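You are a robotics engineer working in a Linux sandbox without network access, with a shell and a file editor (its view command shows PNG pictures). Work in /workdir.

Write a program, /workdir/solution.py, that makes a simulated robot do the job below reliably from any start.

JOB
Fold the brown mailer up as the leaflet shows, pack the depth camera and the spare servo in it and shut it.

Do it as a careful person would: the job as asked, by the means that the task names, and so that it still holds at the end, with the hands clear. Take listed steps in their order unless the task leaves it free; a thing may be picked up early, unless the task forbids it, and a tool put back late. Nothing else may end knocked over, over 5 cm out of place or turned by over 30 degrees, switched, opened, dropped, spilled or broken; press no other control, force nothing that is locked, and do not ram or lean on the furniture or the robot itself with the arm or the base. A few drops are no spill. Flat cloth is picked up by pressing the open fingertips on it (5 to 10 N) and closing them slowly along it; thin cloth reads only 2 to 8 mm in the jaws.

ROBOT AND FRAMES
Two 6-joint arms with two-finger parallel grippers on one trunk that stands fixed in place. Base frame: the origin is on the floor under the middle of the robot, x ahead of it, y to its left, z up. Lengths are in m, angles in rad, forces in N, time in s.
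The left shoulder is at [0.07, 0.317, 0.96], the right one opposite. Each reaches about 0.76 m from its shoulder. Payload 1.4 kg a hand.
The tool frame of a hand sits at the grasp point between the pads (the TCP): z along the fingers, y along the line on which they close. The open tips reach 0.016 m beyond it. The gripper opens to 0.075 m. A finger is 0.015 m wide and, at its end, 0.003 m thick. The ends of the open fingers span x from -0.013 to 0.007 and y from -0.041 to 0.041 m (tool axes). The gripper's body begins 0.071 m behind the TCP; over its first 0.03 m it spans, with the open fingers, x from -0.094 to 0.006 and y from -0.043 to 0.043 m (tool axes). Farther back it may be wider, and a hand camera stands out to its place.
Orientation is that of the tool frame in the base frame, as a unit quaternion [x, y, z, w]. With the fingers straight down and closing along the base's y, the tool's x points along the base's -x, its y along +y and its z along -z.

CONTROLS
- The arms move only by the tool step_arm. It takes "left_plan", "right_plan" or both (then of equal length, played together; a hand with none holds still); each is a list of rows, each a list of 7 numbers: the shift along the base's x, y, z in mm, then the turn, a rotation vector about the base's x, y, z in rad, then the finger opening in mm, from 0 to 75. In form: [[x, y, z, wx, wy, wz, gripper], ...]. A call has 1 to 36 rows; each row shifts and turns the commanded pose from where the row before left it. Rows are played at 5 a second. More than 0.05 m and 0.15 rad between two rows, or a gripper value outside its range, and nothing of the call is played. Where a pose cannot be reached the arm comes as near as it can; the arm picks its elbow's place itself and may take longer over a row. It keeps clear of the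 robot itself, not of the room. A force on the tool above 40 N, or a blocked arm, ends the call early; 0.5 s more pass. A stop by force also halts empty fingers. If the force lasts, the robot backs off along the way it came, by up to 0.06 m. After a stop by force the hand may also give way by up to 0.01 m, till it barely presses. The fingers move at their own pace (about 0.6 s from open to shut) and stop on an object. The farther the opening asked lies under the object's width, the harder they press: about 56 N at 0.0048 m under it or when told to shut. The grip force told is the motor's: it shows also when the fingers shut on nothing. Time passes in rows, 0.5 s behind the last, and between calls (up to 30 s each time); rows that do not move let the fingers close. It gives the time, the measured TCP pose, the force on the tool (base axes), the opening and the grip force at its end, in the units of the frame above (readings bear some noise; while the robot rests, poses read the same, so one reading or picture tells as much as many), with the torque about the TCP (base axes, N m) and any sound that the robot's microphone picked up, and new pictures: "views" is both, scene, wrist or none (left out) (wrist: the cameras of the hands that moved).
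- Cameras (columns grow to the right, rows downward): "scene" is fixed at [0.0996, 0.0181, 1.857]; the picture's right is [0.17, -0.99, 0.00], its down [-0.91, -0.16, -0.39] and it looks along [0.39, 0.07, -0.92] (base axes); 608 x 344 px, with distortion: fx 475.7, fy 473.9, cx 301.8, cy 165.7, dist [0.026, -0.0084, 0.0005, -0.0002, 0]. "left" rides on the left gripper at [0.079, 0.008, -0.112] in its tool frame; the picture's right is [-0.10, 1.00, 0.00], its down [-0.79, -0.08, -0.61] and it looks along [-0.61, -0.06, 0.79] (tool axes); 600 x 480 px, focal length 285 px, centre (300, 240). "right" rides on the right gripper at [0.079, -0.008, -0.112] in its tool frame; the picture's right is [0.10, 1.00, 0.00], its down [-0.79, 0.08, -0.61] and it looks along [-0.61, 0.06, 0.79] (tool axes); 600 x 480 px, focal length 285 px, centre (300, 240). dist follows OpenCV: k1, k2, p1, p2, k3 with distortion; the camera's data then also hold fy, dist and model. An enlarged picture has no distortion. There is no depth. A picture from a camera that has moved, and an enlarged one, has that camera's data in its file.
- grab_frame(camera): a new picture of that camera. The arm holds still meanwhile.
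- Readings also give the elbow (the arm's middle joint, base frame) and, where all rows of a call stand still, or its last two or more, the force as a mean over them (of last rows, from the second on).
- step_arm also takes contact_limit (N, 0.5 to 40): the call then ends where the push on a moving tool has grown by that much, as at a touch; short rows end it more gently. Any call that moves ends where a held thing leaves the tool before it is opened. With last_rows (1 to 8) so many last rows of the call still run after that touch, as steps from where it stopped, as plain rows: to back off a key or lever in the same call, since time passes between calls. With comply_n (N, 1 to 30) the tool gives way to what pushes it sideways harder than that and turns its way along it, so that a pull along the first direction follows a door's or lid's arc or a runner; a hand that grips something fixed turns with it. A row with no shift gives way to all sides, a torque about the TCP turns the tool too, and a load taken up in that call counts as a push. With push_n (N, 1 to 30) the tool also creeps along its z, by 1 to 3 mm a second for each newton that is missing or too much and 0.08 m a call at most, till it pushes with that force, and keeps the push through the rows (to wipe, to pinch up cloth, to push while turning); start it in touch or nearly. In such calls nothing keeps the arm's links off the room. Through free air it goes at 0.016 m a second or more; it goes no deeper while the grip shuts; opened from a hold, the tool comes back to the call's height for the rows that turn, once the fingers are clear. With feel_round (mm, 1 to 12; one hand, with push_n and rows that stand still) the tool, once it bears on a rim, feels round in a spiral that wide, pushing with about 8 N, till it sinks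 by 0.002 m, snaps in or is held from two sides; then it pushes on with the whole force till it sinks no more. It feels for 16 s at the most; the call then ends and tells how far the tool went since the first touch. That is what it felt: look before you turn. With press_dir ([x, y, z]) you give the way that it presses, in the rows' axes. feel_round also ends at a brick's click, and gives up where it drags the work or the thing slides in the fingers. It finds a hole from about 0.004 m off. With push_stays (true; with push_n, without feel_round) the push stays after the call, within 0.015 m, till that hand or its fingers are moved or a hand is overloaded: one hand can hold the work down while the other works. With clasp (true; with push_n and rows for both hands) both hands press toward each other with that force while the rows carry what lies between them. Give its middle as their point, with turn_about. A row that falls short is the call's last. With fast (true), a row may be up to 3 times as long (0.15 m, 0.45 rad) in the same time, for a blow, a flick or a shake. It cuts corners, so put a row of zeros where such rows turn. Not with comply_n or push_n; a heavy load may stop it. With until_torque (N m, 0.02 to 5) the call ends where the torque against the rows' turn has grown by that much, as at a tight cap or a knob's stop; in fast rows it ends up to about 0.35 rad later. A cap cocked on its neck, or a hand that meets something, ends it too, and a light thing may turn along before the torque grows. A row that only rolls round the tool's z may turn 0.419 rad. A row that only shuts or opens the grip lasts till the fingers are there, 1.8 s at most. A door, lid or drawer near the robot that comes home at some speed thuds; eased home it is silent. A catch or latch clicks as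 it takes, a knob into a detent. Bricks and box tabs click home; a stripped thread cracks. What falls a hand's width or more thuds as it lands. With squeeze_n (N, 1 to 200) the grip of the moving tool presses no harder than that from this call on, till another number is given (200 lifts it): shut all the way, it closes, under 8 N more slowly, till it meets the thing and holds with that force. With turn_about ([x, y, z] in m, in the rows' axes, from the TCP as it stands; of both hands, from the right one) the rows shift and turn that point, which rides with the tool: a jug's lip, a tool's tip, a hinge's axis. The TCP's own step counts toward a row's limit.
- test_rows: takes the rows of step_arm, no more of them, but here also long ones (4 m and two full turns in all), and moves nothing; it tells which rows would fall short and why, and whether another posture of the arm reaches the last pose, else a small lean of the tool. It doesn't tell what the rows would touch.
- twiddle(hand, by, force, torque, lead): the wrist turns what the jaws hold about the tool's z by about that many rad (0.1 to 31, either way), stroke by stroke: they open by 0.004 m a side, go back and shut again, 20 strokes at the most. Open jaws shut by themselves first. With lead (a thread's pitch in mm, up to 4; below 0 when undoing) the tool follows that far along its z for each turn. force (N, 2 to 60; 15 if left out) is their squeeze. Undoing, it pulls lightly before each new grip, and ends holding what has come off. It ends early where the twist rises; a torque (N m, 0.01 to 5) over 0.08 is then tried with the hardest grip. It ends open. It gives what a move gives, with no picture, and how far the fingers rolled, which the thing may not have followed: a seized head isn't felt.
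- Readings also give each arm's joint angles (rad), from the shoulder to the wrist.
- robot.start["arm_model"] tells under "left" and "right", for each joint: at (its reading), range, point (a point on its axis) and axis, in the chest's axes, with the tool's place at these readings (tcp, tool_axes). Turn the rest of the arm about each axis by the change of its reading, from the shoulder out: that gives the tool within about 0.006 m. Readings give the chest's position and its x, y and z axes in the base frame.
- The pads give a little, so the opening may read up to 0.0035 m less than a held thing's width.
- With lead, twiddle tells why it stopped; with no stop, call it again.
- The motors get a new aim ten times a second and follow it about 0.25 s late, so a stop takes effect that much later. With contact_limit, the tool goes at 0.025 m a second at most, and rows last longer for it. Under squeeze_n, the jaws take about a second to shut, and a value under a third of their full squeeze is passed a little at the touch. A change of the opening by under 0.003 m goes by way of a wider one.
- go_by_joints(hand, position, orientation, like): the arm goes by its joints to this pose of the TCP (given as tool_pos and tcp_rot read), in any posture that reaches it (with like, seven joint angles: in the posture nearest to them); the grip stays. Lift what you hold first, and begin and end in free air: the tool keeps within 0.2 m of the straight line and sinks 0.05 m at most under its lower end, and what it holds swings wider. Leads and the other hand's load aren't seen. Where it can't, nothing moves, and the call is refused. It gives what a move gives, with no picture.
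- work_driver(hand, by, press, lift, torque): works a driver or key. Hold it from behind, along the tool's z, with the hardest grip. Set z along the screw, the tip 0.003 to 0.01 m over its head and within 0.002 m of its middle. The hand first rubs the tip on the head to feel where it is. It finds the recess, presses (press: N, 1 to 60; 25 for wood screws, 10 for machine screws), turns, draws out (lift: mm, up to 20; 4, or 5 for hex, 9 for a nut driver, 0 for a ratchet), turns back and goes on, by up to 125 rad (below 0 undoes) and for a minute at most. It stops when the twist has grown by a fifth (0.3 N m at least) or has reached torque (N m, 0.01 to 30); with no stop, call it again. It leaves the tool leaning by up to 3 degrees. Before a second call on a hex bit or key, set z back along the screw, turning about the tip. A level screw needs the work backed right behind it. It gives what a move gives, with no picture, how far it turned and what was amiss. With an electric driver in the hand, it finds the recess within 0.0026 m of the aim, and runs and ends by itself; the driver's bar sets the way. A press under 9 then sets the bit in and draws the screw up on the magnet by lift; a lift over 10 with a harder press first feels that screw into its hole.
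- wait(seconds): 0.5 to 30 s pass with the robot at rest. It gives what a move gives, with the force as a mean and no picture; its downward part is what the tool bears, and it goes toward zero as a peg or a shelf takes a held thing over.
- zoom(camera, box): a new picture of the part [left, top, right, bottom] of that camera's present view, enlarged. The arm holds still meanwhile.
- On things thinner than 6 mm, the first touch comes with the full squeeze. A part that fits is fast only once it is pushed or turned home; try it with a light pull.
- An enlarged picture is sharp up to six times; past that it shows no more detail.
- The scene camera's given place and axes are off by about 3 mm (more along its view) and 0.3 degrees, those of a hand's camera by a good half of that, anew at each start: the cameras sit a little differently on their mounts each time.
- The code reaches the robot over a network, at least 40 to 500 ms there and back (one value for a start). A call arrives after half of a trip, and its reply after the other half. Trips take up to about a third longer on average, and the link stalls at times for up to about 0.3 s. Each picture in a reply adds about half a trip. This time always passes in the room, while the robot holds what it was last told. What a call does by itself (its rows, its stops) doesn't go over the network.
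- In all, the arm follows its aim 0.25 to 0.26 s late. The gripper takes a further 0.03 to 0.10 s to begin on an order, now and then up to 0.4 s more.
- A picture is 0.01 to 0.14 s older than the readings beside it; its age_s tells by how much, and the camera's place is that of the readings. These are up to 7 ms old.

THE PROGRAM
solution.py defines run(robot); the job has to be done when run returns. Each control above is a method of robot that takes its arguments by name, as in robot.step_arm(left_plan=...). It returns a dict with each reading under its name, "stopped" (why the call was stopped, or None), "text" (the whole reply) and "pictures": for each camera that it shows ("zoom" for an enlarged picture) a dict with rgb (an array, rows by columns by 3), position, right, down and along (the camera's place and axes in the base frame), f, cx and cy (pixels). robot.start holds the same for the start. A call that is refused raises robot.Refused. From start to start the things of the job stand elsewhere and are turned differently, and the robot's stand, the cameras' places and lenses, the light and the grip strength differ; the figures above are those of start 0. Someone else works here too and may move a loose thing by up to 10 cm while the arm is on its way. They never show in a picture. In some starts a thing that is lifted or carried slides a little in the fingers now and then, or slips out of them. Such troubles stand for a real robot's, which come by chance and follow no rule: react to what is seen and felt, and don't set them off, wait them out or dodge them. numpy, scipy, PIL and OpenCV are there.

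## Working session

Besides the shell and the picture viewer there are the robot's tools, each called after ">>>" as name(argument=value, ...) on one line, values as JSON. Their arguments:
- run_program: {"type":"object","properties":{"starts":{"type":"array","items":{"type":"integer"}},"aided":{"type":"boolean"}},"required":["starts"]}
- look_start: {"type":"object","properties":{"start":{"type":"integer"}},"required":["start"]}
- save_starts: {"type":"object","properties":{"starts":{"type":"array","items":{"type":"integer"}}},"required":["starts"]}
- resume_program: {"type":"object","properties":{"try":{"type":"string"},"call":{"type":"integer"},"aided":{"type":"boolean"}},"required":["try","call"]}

Start 0 reads:
time: 0.0
left_tool_pos: [0.2, 0.6261, 0.953]
left_tcp_rot: [-0.004, 1.0, 0.004, -0.001]
left_wrist_force: [-1.1, -0.4, 0.1]
left_moment: [-0.02, 0.0, 0.02]
left_opening: 0.0751
left_finger_force: 0.0
left_joint angles: [-1.056, 0.394, 0.0, 1.459, 1.283, 1.576, -1.047]
left_elbow: [0.1198, 0.406, 1.204]
right_tool_pos: [0.3113, -0.358, 0.9498]
right_tcp_rot: [0.004, 1.0, -0.004, -0.005]
right_wrist_force: [0.9, 0.2, 0.6]
right_moment: [-0.01, 0.0, 0.0]
right_opening: 0.0751
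right_finger_force: 0.0
right_joint angles: [-0.19, 0.126, 0.0, 1.813, 1.211, 1.581, -0.18]
right_elbow: [0.1121, -0.3099, 1.2221]
chest position: [0.0, 0.0001, 0.9601]
chest axes: [[1.0, -0.0004, 0.0], [0.0004, 1.0, 0.0], [0.0, 0.0, 1.0]]
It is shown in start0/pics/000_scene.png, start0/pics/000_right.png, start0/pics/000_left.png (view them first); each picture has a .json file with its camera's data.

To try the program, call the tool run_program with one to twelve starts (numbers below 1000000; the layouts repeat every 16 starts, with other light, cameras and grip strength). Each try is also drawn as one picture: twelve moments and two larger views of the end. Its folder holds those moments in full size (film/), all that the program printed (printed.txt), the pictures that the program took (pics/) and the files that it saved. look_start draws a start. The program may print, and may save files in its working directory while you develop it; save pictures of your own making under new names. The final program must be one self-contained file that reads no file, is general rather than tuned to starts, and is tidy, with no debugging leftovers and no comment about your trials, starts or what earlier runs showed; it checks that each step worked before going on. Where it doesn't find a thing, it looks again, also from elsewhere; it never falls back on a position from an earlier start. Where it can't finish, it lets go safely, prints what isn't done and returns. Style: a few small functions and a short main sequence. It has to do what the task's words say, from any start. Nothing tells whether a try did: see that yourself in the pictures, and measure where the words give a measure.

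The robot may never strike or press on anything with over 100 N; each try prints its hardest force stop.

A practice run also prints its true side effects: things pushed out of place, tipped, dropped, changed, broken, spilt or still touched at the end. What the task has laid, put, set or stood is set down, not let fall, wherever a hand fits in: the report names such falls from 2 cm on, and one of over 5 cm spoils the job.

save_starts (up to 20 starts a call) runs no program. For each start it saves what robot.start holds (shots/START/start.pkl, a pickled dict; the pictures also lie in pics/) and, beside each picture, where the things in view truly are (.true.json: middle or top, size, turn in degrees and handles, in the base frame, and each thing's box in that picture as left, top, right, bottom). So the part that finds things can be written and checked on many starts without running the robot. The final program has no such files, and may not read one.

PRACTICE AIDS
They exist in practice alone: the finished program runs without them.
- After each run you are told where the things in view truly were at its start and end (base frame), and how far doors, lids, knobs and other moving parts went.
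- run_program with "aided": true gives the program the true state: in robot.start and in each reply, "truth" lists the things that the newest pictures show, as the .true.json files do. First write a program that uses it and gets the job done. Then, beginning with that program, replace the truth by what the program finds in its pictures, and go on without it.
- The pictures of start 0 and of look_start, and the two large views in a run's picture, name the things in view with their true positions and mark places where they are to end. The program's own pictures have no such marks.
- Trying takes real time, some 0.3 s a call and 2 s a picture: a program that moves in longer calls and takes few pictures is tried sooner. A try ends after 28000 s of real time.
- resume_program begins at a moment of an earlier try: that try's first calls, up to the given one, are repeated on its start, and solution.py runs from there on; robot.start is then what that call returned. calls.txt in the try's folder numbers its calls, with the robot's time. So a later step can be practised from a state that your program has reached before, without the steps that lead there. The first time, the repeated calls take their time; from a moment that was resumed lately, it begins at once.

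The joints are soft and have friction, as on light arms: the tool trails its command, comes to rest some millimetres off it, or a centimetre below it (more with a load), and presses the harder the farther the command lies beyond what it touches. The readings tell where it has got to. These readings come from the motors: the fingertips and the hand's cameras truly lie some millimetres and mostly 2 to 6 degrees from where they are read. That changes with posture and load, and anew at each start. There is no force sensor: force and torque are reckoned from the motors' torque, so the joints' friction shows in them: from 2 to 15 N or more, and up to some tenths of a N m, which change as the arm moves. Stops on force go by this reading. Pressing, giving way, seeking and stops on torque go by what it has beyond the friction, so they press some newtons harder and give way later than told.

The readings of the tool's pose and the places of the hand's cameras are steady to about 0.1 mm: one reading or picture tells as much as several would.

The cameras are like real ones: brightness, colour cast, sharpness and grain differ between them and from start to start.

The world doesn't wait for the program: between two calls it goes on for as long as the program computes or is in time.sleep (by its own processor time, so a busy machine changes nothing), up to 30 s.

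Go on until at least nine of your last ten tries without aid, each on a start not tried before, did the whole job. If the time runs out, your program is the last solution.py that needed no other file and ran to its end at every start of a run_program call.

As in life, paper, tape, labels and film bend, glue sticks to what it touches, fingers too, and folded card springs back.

```bash
cd /workdir; ls -laR . | head -50; cat start0/pics/*.json; nproc; free -g; python3 -V; pip list 2>/dev/null
```

```text
.:
total 16
drwxr-xr-x  4 agent agent 4096 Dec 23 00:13 .
drwxr-xr-x 22 root  root  4096 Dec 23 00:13 ..
drwxr-xr-x  2 agent agent 4096 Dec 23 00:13 pics
drwxr-xr-x  3 agent agent 4096 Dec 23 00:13 start0

./pics:
total 8
drwxr-xr-x 2 agent agent 4096 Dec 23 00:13 .
drwxr-xr-x 4 agent agent 4096 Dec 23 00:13 ..

./start0:
total 12
drwxr-xr-x 3 agent agent 4096 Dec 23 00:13 .
drwxr-xr-x 4 agent agent 4096 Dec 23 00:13 ..
drwxr-xr-x 2 agent agent 4096 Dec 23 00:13 pics

./start0/pics:
total 1080
drwxr-xr-x 2 agent agent   4096 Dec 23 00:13 .
drwxr-xr-x 3 agent agent   4096 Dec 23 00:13 ..
-rw-r--r-- 1 agent agent    197 Jan  1  1970 000_left.json
-rw-r--r-- 1 agent agent 384359 Jan  1  1970 000_left.png
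-rw-r--r-- 1 agent agent    200 Jan  1  1970 000_right.json
-rw-r--r-- 1 agent agent 379950 Jan  1  1970 000_right.png
-rw-r--r-- 1 agent agent    275 Jan  1  1970 000_scene.json
-rw-r--r-- 1 agent agent 318196 Jan  1  1970 000_scene.png
{"position": [0.122, 0.6327, 1.0649], "right": [0.0869, 0.9962, 0.008], "down": [0.7891, -0.0737, 0.6098], "along": [0.6081, -0.0466, -0.7925], "f": 284.6, "cx": 300.0, "cy": 240.0, "age_s": 0.028}{"position": [0.2332, -0.3635, 1.0627], "right": [-0.0899, 0.9959, -0.0076], "down": [0.7937, 0.0762, 0.6035], "along": [0.6015, 0.0483, -0.7973], "f": 284.6, "cx": 300.0, "cy": 240.0, "age_s": 0.022}{"position": [0.0996, 0.0181, 1.857], "right": [0.1721, -0.9851, 0.0], "down": [-0.9056, -0.1582, -0.3936], "along": [0.3877, 0.0677, -0.9193], "f": 475.7, "cx": 301.8, "cy": 165.7, "fy": 473.9, "dist": [0.026, -0.0084, 0.0005, -0.0002, 0], "model": "radial", "age_s": 0.093}2
               total        used        free      shared  buff/cache   available
Mem:               3           0           3           0           0           3
Swap:              0           0           0
Python 3.13.15
```

View /workdir/start0/pics/000_scene.png

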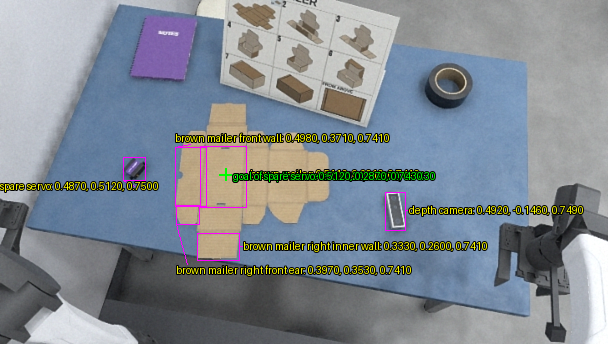

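View /workdir/start0/pics/000_right.png

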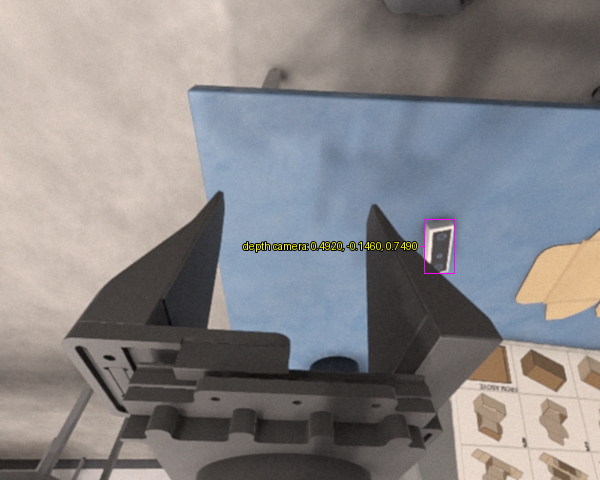

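View /workdir/start0/pics/000_left.png

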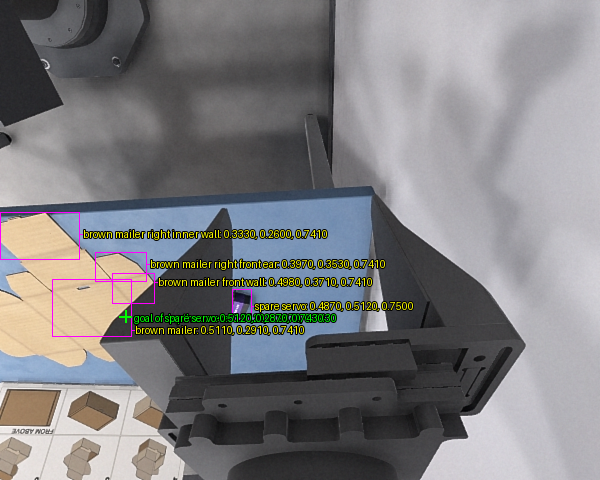

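>>> save_starts(starts=[0,1,2,3,4,5,6,7])

```text
shots/0: start.pkl, pics/000_scene.true.json, pics/000_right.true.json, pics/000_left.true.json
shots/1: start.pkl, pics/000_scene.true.json, pics/000_right.true.json, pics/000_left.true.json
shots/2: start.pkl, pics/000_scene.true.json, pics/000_right.true.json, pics/000_left.true.json
shots/3: start.pkl, pics/000_scene.true.json, pics/000_right.true.json, pics/000_left.true.json
shots/4: start.pkl, pics/000_scene.true.json, pics/000_right.true.json, pics/000_left.true.json
shots/5: start.pkl, pics/000_scene.true.json, pics/000_right.true.json, pics/000_left.true.json
shots/6: start.pkl, pics/000_scene.true.json, pics/000_right.true.json, pics/000_left.true.json
shots/7: start.pkl, pics/000_scene.true.json, pics/000_right.true.json, pics/000_left.true.json
```

```bash
cd /workdir; cat > solution.py <<'EOF'
import numpy as np
from PIL import Image
def run(robot):
    s=robot.start
    for k,v in s.items():
        if k not in('pictures',): print(k, v)
    for i,b in enumerate([[210,0,410,130],[220,0,300,50],[270,0,350,55],[320,0,410,65],[215,20,300,75],[265,25,345,80],[315,40,400,100],[215,50,295,105],[260,60,340,115],[310,75,390,130],[160,90,345,270],[165,95,270,185],[165,175,270,265],[240,125,340,235],[110,145,160,190],[370,185,420,235]]):
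        r=robot.zoom(camera='scene',box=b)
        print(r['text'])
        print({k:(v if k!='rgb' else v.shape) for k,v in r['pictures']['zoom'].items()})
EOF
```

```text
(no output)
```

>>> run_program(starts=[0], aided=true)

```text
start 0: the program ran to its end; ended at 11 s after 16 calls; force stops 0; side effects: none; picture: runs/002_start0/film.png
truly, at the start (base frame, m): brown mailer middle [0.511, 0.291, 0.741], turned -170.0 degrees; depth camera middle [0.492, -0.146, 0.749], turned -164.0 degrees; brown mailer inside top [0.512, 0.287, 0.743], turned -170.0 degrees; spare servo middle [0.487, 0.512, 0.75], turned 156.0 degrees; brown mailer right front ear middle [0.397, 0.353, 0.741], turned to -0.0 degrees (shut 90.0, open 0.0); brown mailer right inner wall middle [0.333, 0.26, 0.741], turned to -0.0 degrees (shut 90.0, open 0.0); brown mailer front wall middle [0.498, 0.371, 0.741], turned to 0.0 degrees (shut 90.0, open 0.0)
truly, at the end (base frame, m): brown mailer middle [0.511, 0.291, 0.741], turned -170.0 degrees; depth camera middle [0.492, -0.146, 0.749], turned -164.0 degrees; brown mailer inside top [0.512, 0.287, 0.743], turned -170.0 degrees; spare servo middle [0.487, 0.512, 0.75], turned 156.0 degrees; brown mailer right front ear middle [0.397, 0.353, 0.741], turned to -0.0 degrees (shut 90.0, open 0.0); brown mailer right inner wall middle [0.333, 0.26, 0.741], turned to -0.0 degrees (shut 90.0, open 0.0); brown mailer front wall middle [0.498, 0.371, 0.741], turned to 0.0 degrees (shut 90.0, open 0.0)
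truly, parts that move: brown mailer right front ear turns from 90 (shut) to 0 (open) degrees: -0 at the start, -0 to -0 on the way, -0 at the end; brown mailer right inner wall turns from 90 (shut) to 0 (open) degrees: -0 at the start, -0 to -0 on the way, -0 at the end; brown mailer front wall turns from 90 (shut) to 0 (open) degrees: 0 at the start, 0 to 0 on the way, 0 at the end
'f': 2983.5, 'cx': 596.9, 'cy': 727.2, 'age_s': 0.065, 'rgb': (346, 608, 3)}
6.27 times; it has an f, cx and cy of its own
{'position': array([0.0996, 0.0181, 1.857 ]), 'right': array([ 0.1721, -0.9851,  0.    ]), 'down': array([-0.9056, -0.1582, -0.3936]), 'along': array([ 0.3877,  0.0677, -0.9193]), 'f': 2983.5, 'cx': 315.2, 'cy': 664.5, 'age_s': 0.128, 'rgb': (346, 608, 3)}
6.27 times; it has an f, cx and cy of its own
{'position': array([0.0996, 0.0181, 1.857 ]), 'right': array([ 0.1721, -0.9851,  0.    ]), 'down': array([-0.9056, -0.1582, -0.3936]), 'along': array([ 0.3877,  0.0677, -0.9193]), 'f': 2983.5, 'cx': 2.0, 'cy': 570.3, 'age_s': 0.078, 'rgb': (346, 608, 3)}
1.91 times; it has an f, cx and cy of its own
{'position': array([0.0996, 0.0181, 1.857 ]), 'right': array([ 0.1721, -0.9851,  0.    ]), 'down': array([-0.9056, -0.1582, -0.3936]), 'along': array([ 0.3877,  0.0677, -0.9193]), 'f': 910.9, 'cx': 398.0, 'cy': 145.3, 'age_s': 0.084, 'rgb': (346, 608, 3)}
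3.83 times; it has an f, cx and cy of its own
{'position': array([0.0996, 0.0181, 1.857 ]), 'right': array([ 0.1721, -0.9851,  0.    ]), 'down': array([-0.9056, -0.1582, -0.3936]), 'along': array([ 0.3877,  0.0677, -0.9193]), 'f': 1821.0, 'cx': 625.9, 'cy': 271.5, 'age_s': 0.09, 'rgb': (346, 608, 3)}
3.83 times; it has an f, cx and cy of its own
{'position': array([0.0996, 0.0181, 1.857 ]), 'right': array([ 0.1721, -0.9851,  0.    ]), 'down': array([-0.9056, -0.1582, -0.3936]), 'along': array([ 0.3877,  0.0677, -0.9193]), 'f': 1821.0, 'cx': 625.9, 'cy': -35.5, 'age_s': 0.087, 'rgb': (346, 608, 3)}
3.13 times; it has an f, cx and cy of its own
{'position': array([0.0996, 0.0181, 1.857 ]), 'right': array([ 0.1721, -0.9851,  0.    ]), 'down': array([-0.9056, -0.1582, -0.3936]), 'along': array([ 0.3877,  0.0677, -0.9193]), 'f': 1489.5, 'cx': 340.9, 'cy': 127.8, 'age_s': 0.083, 'rgb': (346, 608, 3)}
7.66 times; it has an f, cx and cy of its own
{'position': array([0.0996, 0.0181, 1.857 ]), 'right': array([ 0.1721, -0.9851,  0.    ]), 'down': array([-0.9056, -0.1582, -0.3936]), 'along': array([ 0.3877,  0.0677, -0.9193]), 'f': 3645.3, 'cx': 1577.7, 'cy': 158.9, 'age_s': 0.079, 'rgb': (346, 608, 3)}
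6.90 times; it has an f, cx and cy of its own
{'position': array([0.0996, 0.0181, 1.857 ]), 'right': array([ 0.1721, -0.9851,  0.    ]), 'down': array([-0.9056, -0.1582, -0.3936]), 'along': array([ 0.3877,  0.0677, -0.9193]), 'f': 3281.4, 'cx': -338.1, 'cy': -133.5, 'age_s': 0.076, 'rgb': (346, 608, 3)}
```

```bash
cd /workdir; ls -R runs/002_start0 | head -80; head -c 9000 runs/002_start0/printed.txt; cat shots/0/pics/000_scene.true.json
```

```text
runs/002_start0:
calls.txt
film
film.png
pics
printed.txt
solution.py

runs/002_start0/film:
00_0s.png
01_0s.png
02_0s.png
03_6s.png
04_6s.png
05_6s.png
06_6s.png
07_6s.png
08_6s.png
09_11s.png
10_11s.png
11_11s.png

runs/002_start0/pics:
000_left.json
000_left.png
000_right.json
000_right.png
000_scene.json
000_scene.png
001_zoom.json
001_zoom.png
002_zoom.json
002_zoom.png
003_zoom.json
003_zoom.png
004_zoom.json
004_zoom.png
005_zoom.json
005_zoom.png
006_zoom.json
006_zoom.png
007_zoom.json
007_zoom.png
008_zoom.json
008_zoom.png
009_zoom.json
009_zoom.png
011_zoom.json
011_zoom.png
012_zoom.json
012_zoom.png
013_zoom.json
013_zoom.png
014_zoom.json
014_zoom.png
015_zoom.json
015_zoom.png
016_zoom.json
016_zoom.png
017_zoom.json
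017_zoom.png
stopped None
text time: 0.0
left_tool_pos: [0.2, 0.6261, 0.953]
left_tcp_rot: [-0.004, 1.0, 0.004, -0.001]
left_wrist_force: [-1.1, -0.4, 0.1]
left_moment: [-0.02, 0.0, 0.02]
left_opening: 0.0751
left_finger_force: 0.0
left_joint angles: [-1.056, 0.394, 0.0, 1.459, 1.283, 1.576, -1.047]
left_elbow: [0.1198, 0.406, 1.204]
right_tool_pos: [0.3113, -0.358, 0.9498]
right_tcp_rot: [0.004, 1.0, -0.004, -0.005]
right_wrist_force: [0.9, 0.2, 0.6]
right_moment: [-0.01, 0.0, 0.0]
right_opening: 0.0751
right_finger_force: 0.0
right_joint angles: [-0.19, 0.126, 0.0, 1.813, 1.211, 1.581, -0.18]
right_elbow: [0.1121, -0.3099, 1.2221]
chest position: [0.0, 0.0001, 0.9601]
chest axes: [[1.0, -0.0004, 0.0], [0.0004, 1.0, 0.0], [0.0, 0.0, 1.0]]
time 0.0
left_tool_pos [0.2, 0.6261, 0.953]
left_tcp_rot [-0.004, 1.0, 0.004, -0.001]
left_wrist_force [-1.1, -0.4, 0.1]
left_moment [-0.02, 0.0, 0.02]
left_opening 0.0751
left_finger_force 0.0
left_joint angles [-1.056, 0.394, 0.0, 1.459, 1.283, 1.576, -1.047]
left_elbow [0.1198, 0.406, 1.204]
right_tool_pos [0.3113, -0.358, 0.9498]
right_tcp_rot [0.004, 1.0, -0.004, -0.005]
right_wrist_force [0.9, 0.2, 0.6]
right_moment [-0.01, 0.0, 0.0]
right_opening 0.0751
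right_finger_force 0.0
right_joint angles [-0.19, 0.126, 0.0, 1.813, 1.211, 1.581, -0.18]
right_elbow [0.1121, -0.3099, 1.2221]
chest position [0.0, 0.0001, 0.9601]
chest axes [[1.0, -0.0004, 0.0], [0.0004, 1.0, 0.0], [0.0, 0.0, 1.0]]
truth [{'name': 'brown mailer', 'centre': [0.511, 0.291, 0.741], 'size': [0.166, 0.103, 0.003], 'yaw': -170.0, 'tilt': 0, 'foot_top_z': [0.74, 0.743]}, {'name': 'depth camera', 'centre': [0.492, -0.146, 0.749], 'size': [0.09, 0.032, 0.018], 'yaw': -164.0, 'tilt': 0, 'foot_top_z': [0.74, 0.758]}, {'name': 'brown mailer inside', 'top': [0.512, 0.287, 0.743], 'size': [0.122, 0.076], 'yaw': -170.0}, {'name': 'spare servo', 'centre': [0.487, 0.512, 0.75], 'size': [0.054, 0.041, 0.02], 'yaw': 156.0, 'tilt': 0, 'foot_top_z': [0.74, 0.76]}, {'name': 'brown mailer right front ear', 'centre': [0.397, 0.353, 0.741], 'handles': [[0.381, 0.346, 0.741]], 'moves': 'turns', 'axis': [-0.17, 0.99, 0.0], 'pivot': [0.419, 0.359, 0.741], 'now': -0.0, 'shut_open': [90.0, 0.0]}, {'name': 'brown mailer right inner wall', 'centre': [0.333, 0.26, 0.741], 'handles': [[0.311, 0.257, 0.741]], 'moves': 'turns', 'axis': [-0.17, 0.99, 0.0], 'pivot': [0.362, 0.265, 0.741], 'now': -0.0, 'shut_open': [90.0, 0.0]}, {'name': 'brown mailer front wall', 'centre': [0.498, 0.371, 0.741], 'moves': 'turns', 'axis': [0.99, 0.17, 0.0], 'pivot': [0.503, 0.341, 0.741], 'now': 0.0, 'shut_open': [90.0, 0.0]}]
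arm_model {'left': {'at': [-1.05575, 0.39375, 0.0, 1.45944, 1.28229, 1.57673, -1.0465], 'range': [[-2.58309, 3.01942], [-1.53589, 2.05949], [0.0, 0.0], [0.03491, 3.05433], [-1.53589, 1.53589], [0.03491, 3.10669], [-2.05949, 2.05949]], 'point': [[0.06, 0.3, -0.0409], [0.0699, 0.3174, 0.0], [0.0699, 0.3174, 0.0], [0.1198, 0.4056, 0.2438], [0.2439, 0.6249, 0.2331], [0.2635, 0.6597, 0.1594], [0.244, 0.6256, 0.1238]], 'axis': [[0.0, 0.0, -1.0], [-0.8703, 0.4925, 0.0], [0.0, 0.0, 0.0], [-0.8703, 0.4925, 0.0], [-0.8703, 0.4925, 0.0], [0.4925, 0.8703, 0.0061], [0.0022, -0.0082, 1.0]], 'slides': [False, False, False, False, False, False, False], 'tcp': [0.1997, 0.6262, -0.0071], 'tool_axes': [[-1.0, -0.0093, 0.0021], [-0.0093, 0.9999, 0.0082], [-0.0022, 0.0082, -1.0]]}, 'right': {'at': [-0.18954, 0.12514, 0.0, 1.81322, 1.21143, 1.58074, -0.18047], 'range': [[-2.58309, 3.01942], [-1.53589, 2.05949], [0.0, 0.0], [0.03491, 3.05433], [-1.53589, 1.53589], [0.03491, 3.10669], [-2.05949, 2.05949]], 'point': [[0.06, -0.3, -0.0409], [0.0796, -0.3037, 0.0], [0.0796, -0.3037, 0.0], [0.112, -0.31, 0.2619], [0.3577, -0.3571, 0.2299], [0.3959, -0.3645, 0.1556], [0.3568, -0.3573, 0.1206]], 'axis': [[0.0, 0.0, 1.0], [0.1885, 0.9821, 0.0], [0.0, 0.0, 0.0], [0.1885, 0.9821, 0.0], [0.1885, 0.9821, 0.0], [-0.9821, 0.1885, 0.0082], [-0.0099, -0.0082, -0.9999]], 'slides': [False, False, False, False, False, False, False], 'tcp': [0.3115, -0.358, -0.01], 'tool_axes': [[-0.9999, 0.0091, 0.0098], [0.009, 0.9999, -0.0083], [-0.0099, -0.0082, -0.9999]]}}
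2.66 times; it has an f, cx and cy of its own
{'position': array([0.0996, 0.0181, 1.857 ]), 'right': array([ 0.1721, -0.9851,  0.    ]), 'down': array([-0.9056, -0.1582, -0.3936]), 'along': array([ 0.3877,  0.0677, -0.9193]), 'f': 1263.4, 'cx': 282.2, 'cy': 440.5, 'age_s': 0.088, 'rgb': (346, 608, 3)}
6.91 times; it has an f, cx and cy of its own
{'position': array([0.0996, 0.0181, 1.857 ]), 'right': array([ 0.1721, -0.9851,  0.    ]), 'down': array([-0.9056, -0.1582, -0.3936]), 'along': array([ 0.3877,  0.0677, -0.9193]), 'f': 3286.8, 'cx': 591.9, 'cy': 1146.1, 'age_s': 0.084, 'rgb': (346, 608, 3)}
6.29 times; it has an f, cx and cy of its own
{'position': array([0.0996, 0.0181, 1.857 ]), 'right': array([ 0.1721, -0.9851,  0.    ]), 'down': array([-0.9056, -0.1582, -0.3936]), 'along': array([ 0.3877,  0.0677, -0.9193]), 'f': 2992.6, 'cx': 252.5, 'cy': 1043.5, 'age_s': 0.09, 'rgb': (346, 608, 3)}
5.31 times; it has an f, cx and cy of its own
{'position': array([0.0996, 0.0181, 1.857 ]), 'right': array([ 0.1721, -0.9851,  0.    ]), 'down': array([-0.9056, -0.1582, -0.3936]), 'along': array([ 0.3877,  0.0677, -0.9193]), 'f': 2528.3, 'cx': -31.3, 'cy': 881.7, 'age_s': 0.086, 'rgb': (346, 608, 3)}
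6.27 times; it has an f, cx and cy of its own
{'position': array([0.0996, 0.0181, 1.857 ]), 'right': array([ 0.1721, -0.9851,  0.    ]), 'down': array([-0.9056, -0.1582, -0.3936]), 'along': array([ 0.3877,  0.0677, -0.9193]), 'f': 2983.5, 'cx': 581.0, 'cy': 915.4, 'age_s': 0.103, 'rgb': (346, 608, 3)}
6.28 times; it has an f, cx and cy of its own
{'position': array([0.0996, 0.0181, 1.857 ]), 'right': array([ 0.1721, -0.9851,  0.    ]), 'down': array([-0.9056, -0.1582, -0.3936]), 'along': array([ 0.3877,  0.0677, -0.9193]), 'f': 2988.0, 'cx': 283.7, 'cy': 885.3, 'age_s': 0.109, 'rgb': (346, 608, 3)}
5.75 times; it has an f, cx and cy of its own
{'position': array([0.0996, 0.0181, 1.857 ]), 'right': array([ 0.1721, -0.9851,  0.    ]), 'down': array([-0.9056, -0.1582, -0.3936]), 'along': array([ 0.3877,  0.0677, -0.9193]), 'f': 2735.2, 'cx': -15.8, 'cy': 724.1, 'age_s': 0.115, 'rgb': (346, 608, 3)}
6.27 times; it has an f, cx and cy of its own
{'position': array([0.0996, 0.0181, 1.857 ]), 'right': array([ 0.1721, -0.9851,  0.    ]), 'down': array([-0.9056, -0.1582, -0.3936]), 'along': array([ 0.3877,  0.0677, -0.9193]), 'f': 2983.5, 'cx': 596.9, 'cy': 727.2, 'age_s': 0.065, 'rgb': (346, 608, 3)}
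6.27 times; it has an f, cx and cy of its own
{'position': array([0.0996, 0.0181, 1.857 ]), 'right': array([ 0.1721, -0.9851,  0.    ]), 'down': array([-0.9056, -0.1582, -0.3936]), 'along': array([ 0.3877,  0.0677, -0.9193]), 'f': 2983.5, 'cx': 315.2, 'cy': 664.5, 'age_s': 0.128, 'rgb': (346, 608, 3)}
6.27 times; it has an f, cx and cy of its own
{'position': array([0.0996, 0.0181, 1.857 ]), 'right': array([ 0.1721, -0.9851,  0.    ]), 'down': array([-0.9056, -0.1582, -0.3936]), 'along': array([ 0.3877,  0.0677, -0.9193]), 'f': 2983.5, 'cx': 2.0, 'cy': 570.3, 'age_s': 0.078, 'rgb': (346, 608, 3)}
1.91 times; it has an f, cx and cy of its own
{'position': array([0.0996, 0.0181, 1.857 ]), 'right': array([ 0.1721, -0.9851,  0.    ]), 'down': array([-0.9056, -0.1582, -0.3936]), 'along': array([ 0.3877,  0.0677, -0.9193]), 'f': 910.9, 'cx': 398.0, 'cy': 145.3, 'age_s': 0.084, 'rgb': (346, 608, 3)}
3.83 times; it has an f, cx and cy of its own
{'position': array([0.0996, 0.0181, 1.857 ]), 'right': array([ 0.1721, -0.9851,  0.    ]), 'down': array([-0.9056, -0.1582, -0.3936]), 'along': array([ 0.3877,  0.0677, -0.9193]), 'f': 1821.0, 'cx': 625.9, 'cy': 271.5, 'age_s': 0.09, 'rgb': (346, 608, 3)}
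3.83 times; it has an f, cx and cy of its own
{'position': array([0.0996, 0.0181, 1.857 ]), 'right': array([ 0.1721, -0.9851,  0.    ]), 'down': array([-0.9056, -0.1582, -0.3936]), 'along': array([ 0.3877,  0.0677, -0.9193]), 'f': 1821.0, 'cx': 625.9, 'cy': -35.5, 'age_s': 0.087, 'rgb': (346, 608, 3)}
3.13 times; it has an f, cx and cy of its own
{'position': array([0.0996, 0.0181, 1.857 ]), 'right': array([ 0.1721, -0.9851,  0.    ]), 'down': array([-0.9056, -0.1582, -0.3936]), 'along': array([ 0.3877,  0.0677, -0.9193]), 'f': 1489.5, 'cx': 340.9, 'cy': 127.8, 'age_s': 0.083, 'rgb': (346, 608, 3)}
7.66 times; it has an f, cx and cy of its own
{'position': array([0.0996, 0.0181, 1.857 ]), 'right': array([ 0.1721, -0.9851,  0.    ]), 'down': array([-0.9056, -0.1582, -0.3936]), 'along': array([ 0.3877,  0.0677, -0.9193]), 'f': 3645.3, 'cx': 1577.7, 'cy': 158.9, 'age_s': 0.079, 'rgb': (346, 608, 3)}
6.90 times; it has an f, cx and cy of its own
{'position': array([0.0996, 0.0181, 1.857 ]), 'right': array([ 0.1721, -0.9851,  0.    ]), 'down': array([-0.9056, -0.1582, -0.3936]), 'along': array([ 0.3877,  0.0677, -0.9193]), 'f': 3281.4, 'cx': -338.1, 'cy': -133.5, 'age_s': 0.076, 'rgb': (346,{"time_s": 0.0, "things": [{"name": "brown mailer", "centre": [0.511, 0.291, 0.741], "size": [0.166, 0.103, 0.003], "yaw": -170.0, "tilt": 0, "foot_top_z": [0.74, 0.743], "box": [200, 146, 246, 207]}, {"name": "depth camera", "centre": [0.492, -0.146, 0.749], "size": [0.09, 0.032, 0.018], "yaw": -164.0, "tilt": 0, "foot_top_z": [0.74, 0.758], "box": [385, 192, 405, 230]}, {"name": "brown mailer inside", "top": [0.512, 0.287, 0.743], "size": [0.122, 0.076], "yaw": -170.0}, {"name": "spare servo", "centre": [0.487, 0.512, 0.75], "size": [0.054, 0.041, 0.02], "yaw": 156.0, "tilt": 0, "foot_top_z":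 [0.74, 0.76], "box": [123, 157, 145, 180]}, {"name": "brown mailer right front ear", "centre": [0.397, 0.353, 0.741], "handles": [[0.381, 0.346, 0.741]], "moves": "turns", "axis": [-0.17, 0.99, 0.0], "pivot": [0.419, 0.359, 0.741], "now": -0.0, "shut_open": [90.0, 0.0], "box": [176, 205, 199, 224]}, {"name": "brown mailer right inner wall", "centre": [0.333, 0.26, 0.741], "handles": [[0.311, 0.257, 0.741]], "moves": "turns", "axis": [-0.17, 0.99, 0.0], "pivot": [0.362, 0.265, 0.741], "now": -0.0, "shut_open": [90.0, 0.0], "box": [197, 233, 239, 260]}, {"name": "brown mailer front wall", "centre": [0.498, 0.371, 0.741], "moves": "turns", "axis": [0.99, 0.17, 0.0], "pivot": [0.503, 0.341, 0.741], "now": 0.0, "shut_open": [90.0, 0.0], "box": [175, 147, 206, 206]}]}
```

View /workdir/runs/002_start0/film.png

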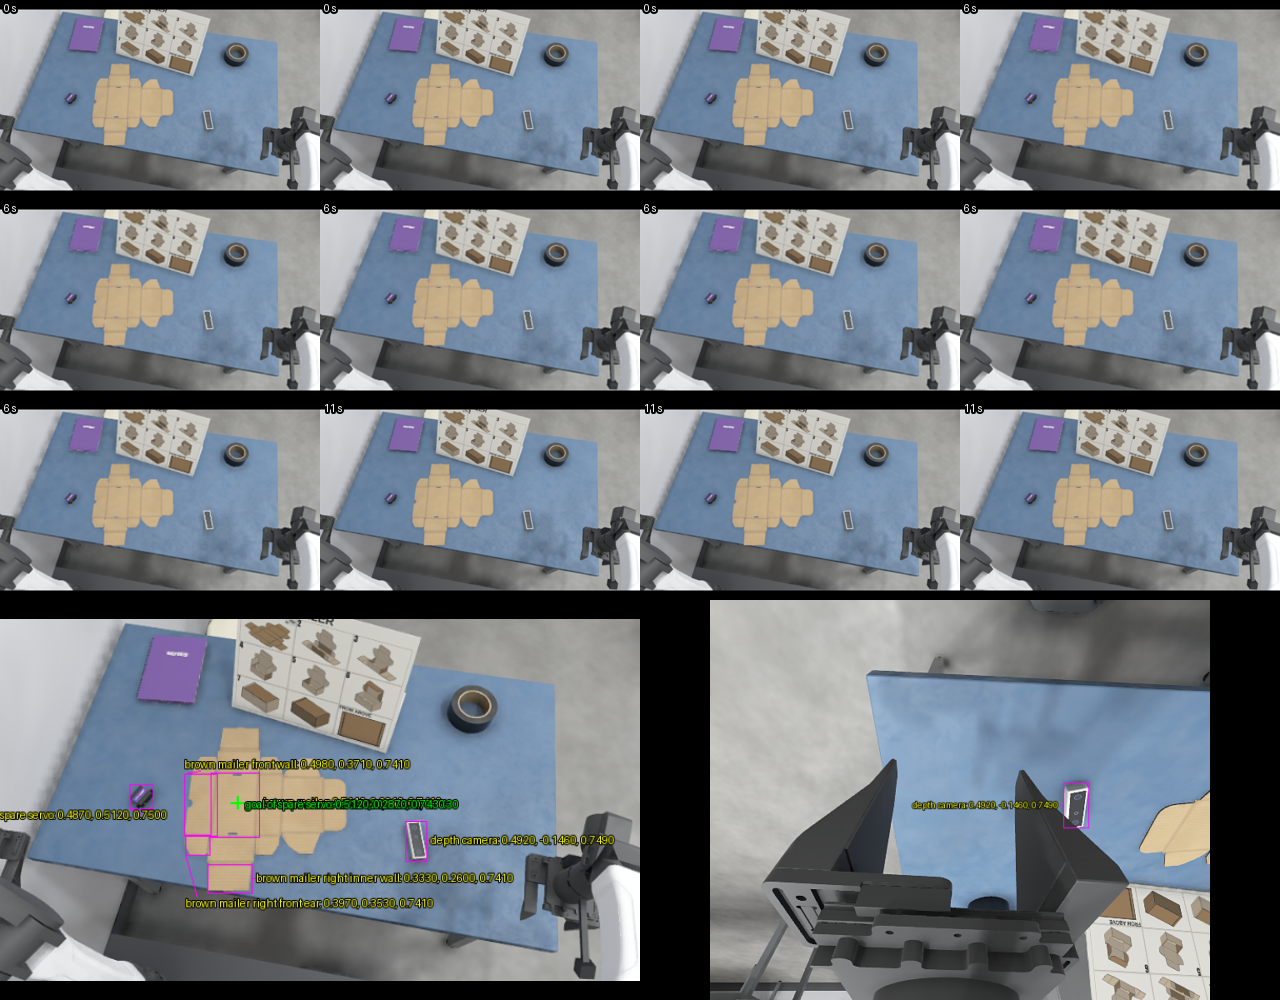

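```bash
cd /workdir; mkdir -p tools v; cat > tools/mont.py <<'EOF'
#!/usr/bin/env python3
import sys
from PIL import Image, ImageDraw
def mont(files,out,cols=2,scale=1.0):
    ims=[Image.open(f).convert('RGB') for f in files]
    ims=[i.resize((int(i.width*scale),int(i.height*scale)),Image.LANCZOS) for i in ims]
    w=max(i.width for i in ims);h=max(i.height for i in ims)
    rows=(len(ims)+cols-1)//cols
    M=Image.new('RGB',(w*cols,h*rows))
    for k,i in enumerate(ims):
        ImageDraw.Draw(i).text((3,3),'/'.join(files[k].split('/')[-3::2]),fill=(255,0,0))
        M.paste(i,((k%cols)*w,(k//cols)*h))
    M.save(out)
if __name__=='__main__':
    mont(sys.argv[4:],sys.argv[1],int(sys.argv[2]),float(sys.argv[3]))
EOF
chmod +x tools/mont.py; P=runs/002_start0/pics; tools/mont.py v/a.png 3 1 $P/00[2-9]_zoom.png $P/011_zoom.png; tools/mont.py v/b.png 2 1.3 $P/01[2-7]_zoom.png
```

```text
(no output)
```

View /workdir/v/a.png

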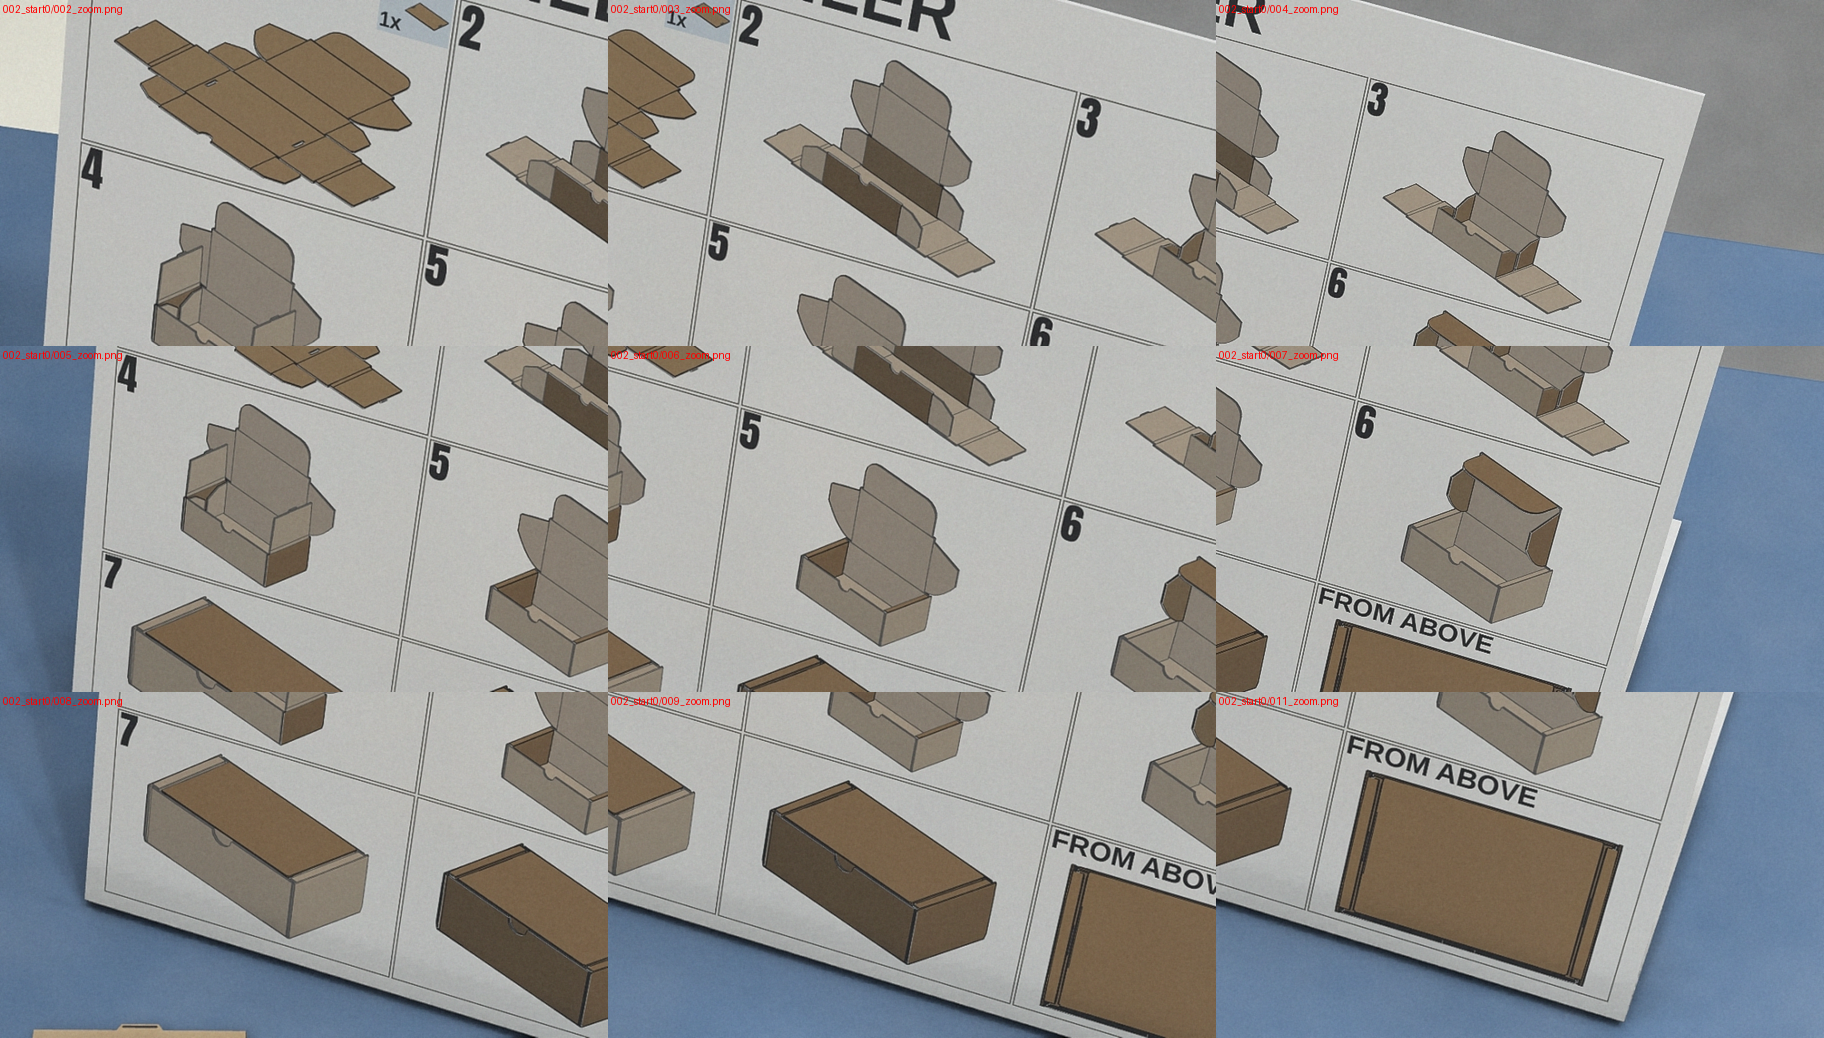

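View /workdir/v/b.png

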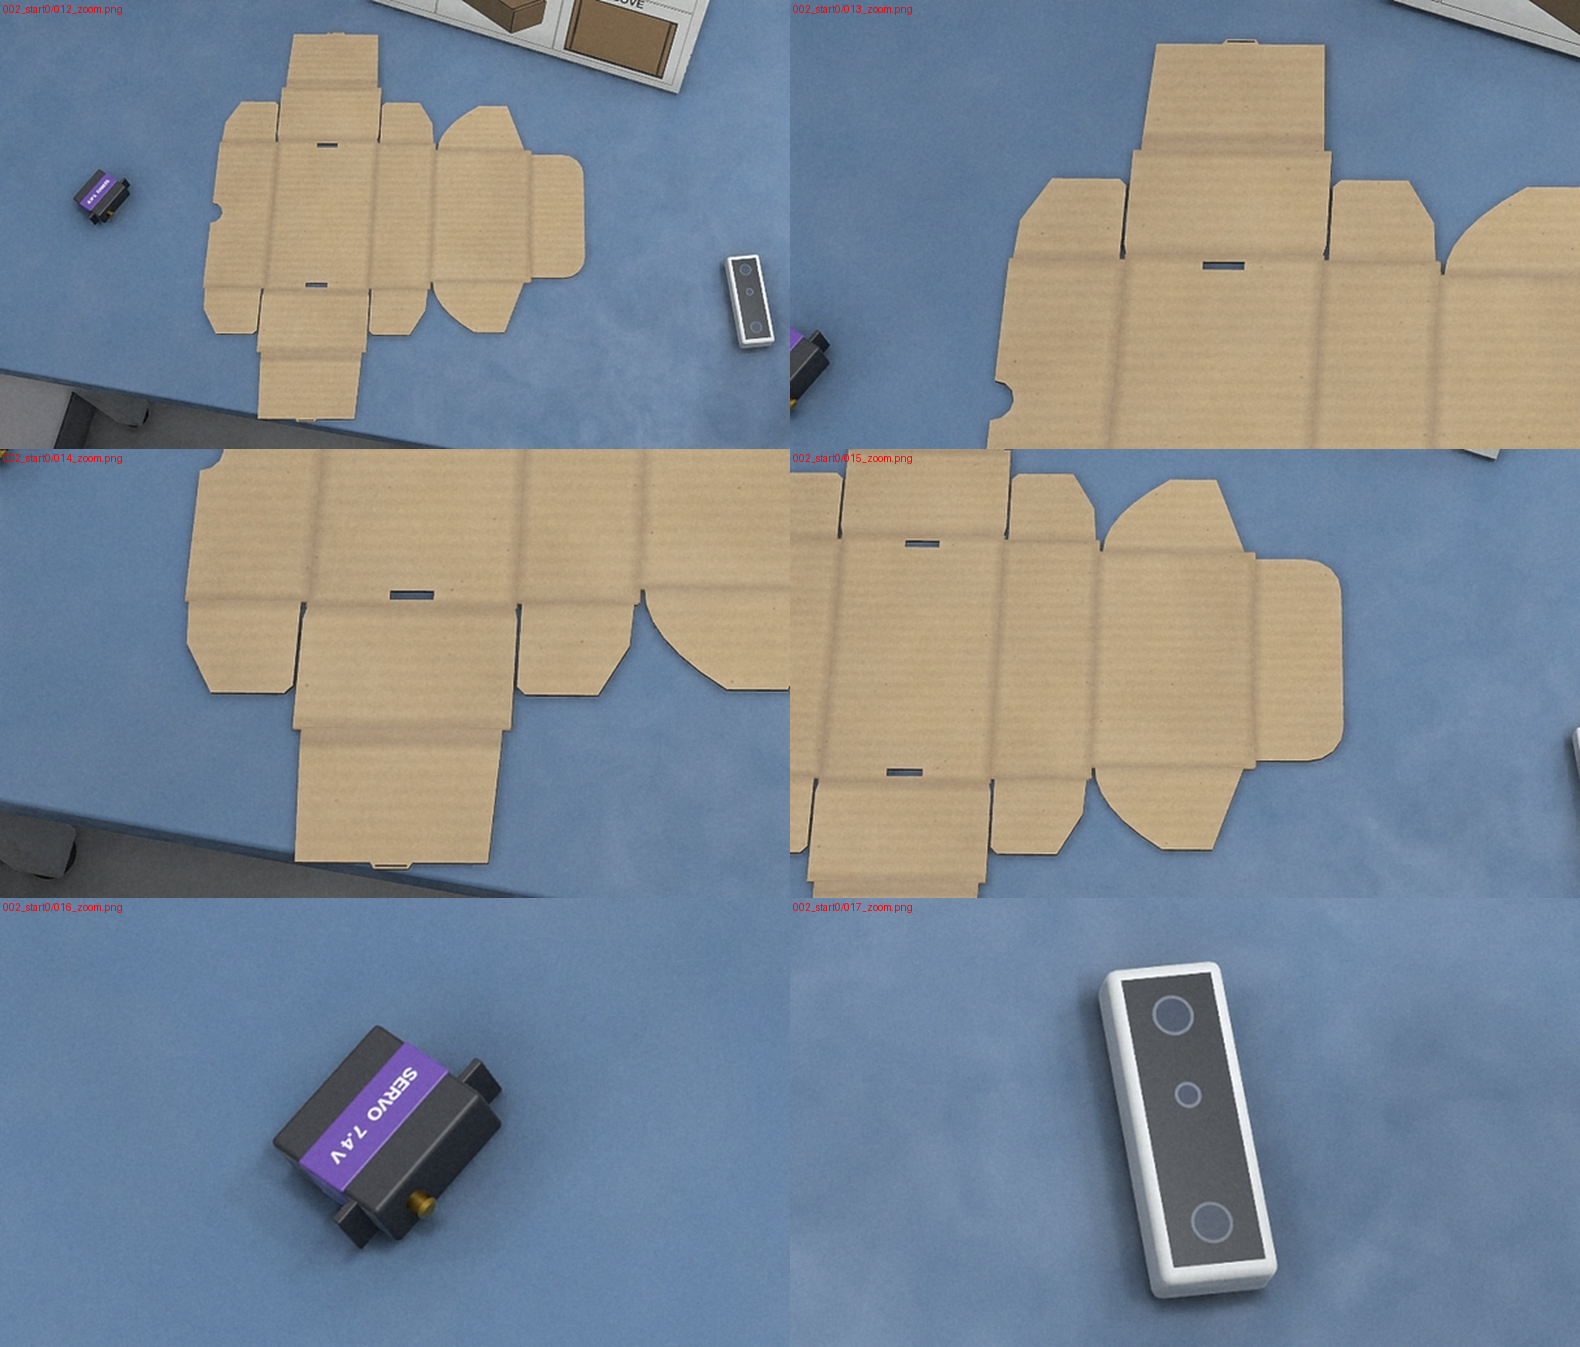

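```bash
cd /workdir; tools/mont.py v/a.png 3 1 shots/*/pics/000_scene.png; python3 - <<'EOF'
import json,pickle
for s in range(8):
    t=json.load(open(f'shots/{s}/pics/000_scene.true.json'))['things']
    d=pickle.load(open(f'shots/{s}/start.pkl','rb'))
    print(s,[(x['name'][:12],x.get('centre'),x.get('size'),x.get('yaw')) for x in t if x['name'] in('brown mailer','depth camera','spare servo')], len(t))
    print('   ',d['left_tool_pos'],d['right_tool_pos'],d['chest position'],d['pictures']['scene']['position'],d['pictures']['scene']['along'])
print(d.keys())
EOF
python3 -c "import mujoco" ; python3 -c "import cv2,scipy,numpy;print(cv2.__version__,scipy.__version__,numpy.__version__)"; python3 -c "import matplotlib"; which gcc g++ cc clang
```

```text
0 [('brown mailer', [0.511, 0.291, 0.741], [0.166, 0.103, 0.003], -170.0), ('depth camera', [0.492, -0.146, 0.749], [0.09, 0.032, 0.018], -164.0), ('spare servo', [0.487, 0.512, 0.75], [0.054, 0.041, 0.02], 156.0)] 7
    [0.2, 0.6261, 0.953] [0.3113, -0.358, 0.9498] [0.0, 0.0001, 0.9601] [0.0996 0.0181 1.857 ] [ 0.3877  0.0677 -0.9193]
1 [('brown mailer', [0.402, 0.067, 0.741], [0.166, 0.103, 0.003], 5.0), ('depth camera', [0.382, -0.235, 0.749], [0.09, 0.032, 0.018], -89.0), ('spare servo', [0.397, 0.369, 0.75], [0.054, 0.041, 0.02], 148.0)] 16
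    [0.3278, 0.2223, 0.9526] [0.2598, -0.0864, 1.0146] [-0.0001, -0.0, 0.9599] [0.1844 0.0398 1.7527] [ 0.2224  0.0268 -0.9746]
2 [('brown mailer', [0.5, 0.041, 0.741], [0.166, 0.103, 0.003], -155.0), ('depth camera', [0.718, -0.337, 0.749], [0.09, 0.032, 0.018], -6.0), ('spare servo', [0.423, 0.268, 0.75], [0.054, 0.041, 0.02], 74.0)] 14
    [0.2565, 0.0985, 1.004] [0.2628, -0.456, 1.0028] [0.0001, -0.0, 0.9599] [ 0.4059 -0.8149  1.4723] [ 0.1305  0.7741 -0.6195]
3 [('brown mailer', [0.424, 0.081, 0.741], [0.166, 0.103, 0.003], 9.0), ('depth camera', [0.332, -0.115, 0.749], [0.09, 0.032, 0.018], -72.0), ('spare servo', [0.449, 0.442, 0.75], [0.054, 0.041, 0.02], -131.0)] 8
    [0.2107, 0.513, 1.0225] [0.2948, -0.4015, 0.9498] [0.0001, 0.0, 0.9599] [-0.01   -0.3739  1.6549] [ 0.3779  0.5122 -0.7713]
4 [('brown mailer', [0.427, -0.009, 0.741], [0.166, 0.103, 0.003], -68.0), ('depth camera', [0.409, -0.364, 0.749], [0.09, 0.032, 0.018], -140.0), ('spare servo', [0.498, 0.174, 0.75], [0.054, 0.041, 0.02], 75.0)] 16
    [0.3485, 0.4982, 0.951] [0.2896, -0.1704, 1.0017] [0.0, 0.0, 0.9601] [ 0.0405 -0.3353  1.6672] [ 0.3788  0.3363 -0.8622]
5 [('brown mailer', [0.327, 0.03, 0.741], [0.166, 0.103, 0.003], -72.0), ('depth camera', [0.385, -0.248, 0.749], [0.09, 0.032, 0.018], 157.0), ('spare servo', [0.373, 0.349, 0.75], [0.054, 0.041, 0.02], 43.0)] 16
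    [0.3059, 0.1335, 1.0003] [0.2683, -0.0578, 1.0055] [0.0, 0.0, 0.96] [ 0.0633 -0.6136  1.3768] [ 0.2959  0.7058 -0.6436]
6 [('brown mailer', [0.426, -0.114, 0.741], [0.166, 0.103, 0.003], -18.0), ('depth camera', [0.387, -0.394, 0.749], [0.09, 0.032, 0.018], -171.0), ('spare servo', [0.333, 0.08, 0.75], [0.054, 0.041, 0.02], 61.0)] 16
    [0.3001, 0.3916, 0.9912] [0.3221, -0.2316, 1.0262] [-0.0001, 0.0001, 0.9602] [ 0.133  -0.9706  1.7096] [ 0.2183  0.6777 -0.7022]
7 [('brown mailer', [0.373, 0.109, 0.741], [0.166, 0.103, 0.003], -85.0), ('depth camera', [0.331, -0.229, 0.749], [0.09, 0.032, 0.018], -71.0), ('spare servo', [0.356, 0.376, 0.75], [0.054, 0.041, 0.02], 146.0)] 16
    [0.3346, 0.2707, 0.9927] [0.3284, -0.0716, 0.9518] [-0.0, -0.0, 0.9601] [ 0.1235 -0.9275  1.6176] [ 0.2985  0.7324 -0.6119]
dict_keys(['stopped', 'text', 'time', 'left_tool_pos', 'left_tcp_rot', 'left_wrist_force', 'left_moment', 'left_opening', 'left_finger_force', 'left_joint angles', 'left_elbow', 'right_tool_pos', 'right_tcp_rot', 'right_wrist_force', 'right_moment', 'right_opening', 'right_finger_force', 'right_joint angles', 'right_elbow', 'chest position', 'chest axes', 'pictures', 'arm_model'])
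4.12.0 1.16.1 2.3.5Traceback (most recent call last):
  File "<string>", line 1, in <module>
    import matplotlib
ModuleNotFoundError: No module named 'matplotlib'
which: no gcc in (/usr/local/sbin:/usr/local/bin:/usr/sbin:/usr/bin:/sbin:/bin)
which: no g++ in (/usr/local/sbin:/usr/local/bin:/usr/sbin:/usr/bin:/sbin:/bin)
which: no cc in (/usr/local/sbin:/usr/local/bin:/usr/sbin:/usr/bin:/sbin:/bin)
which: no clang in (/usr/local/sbin:/usr/local/bin:/usr/sbin:/usr/bin:/sbin:/bin)
```

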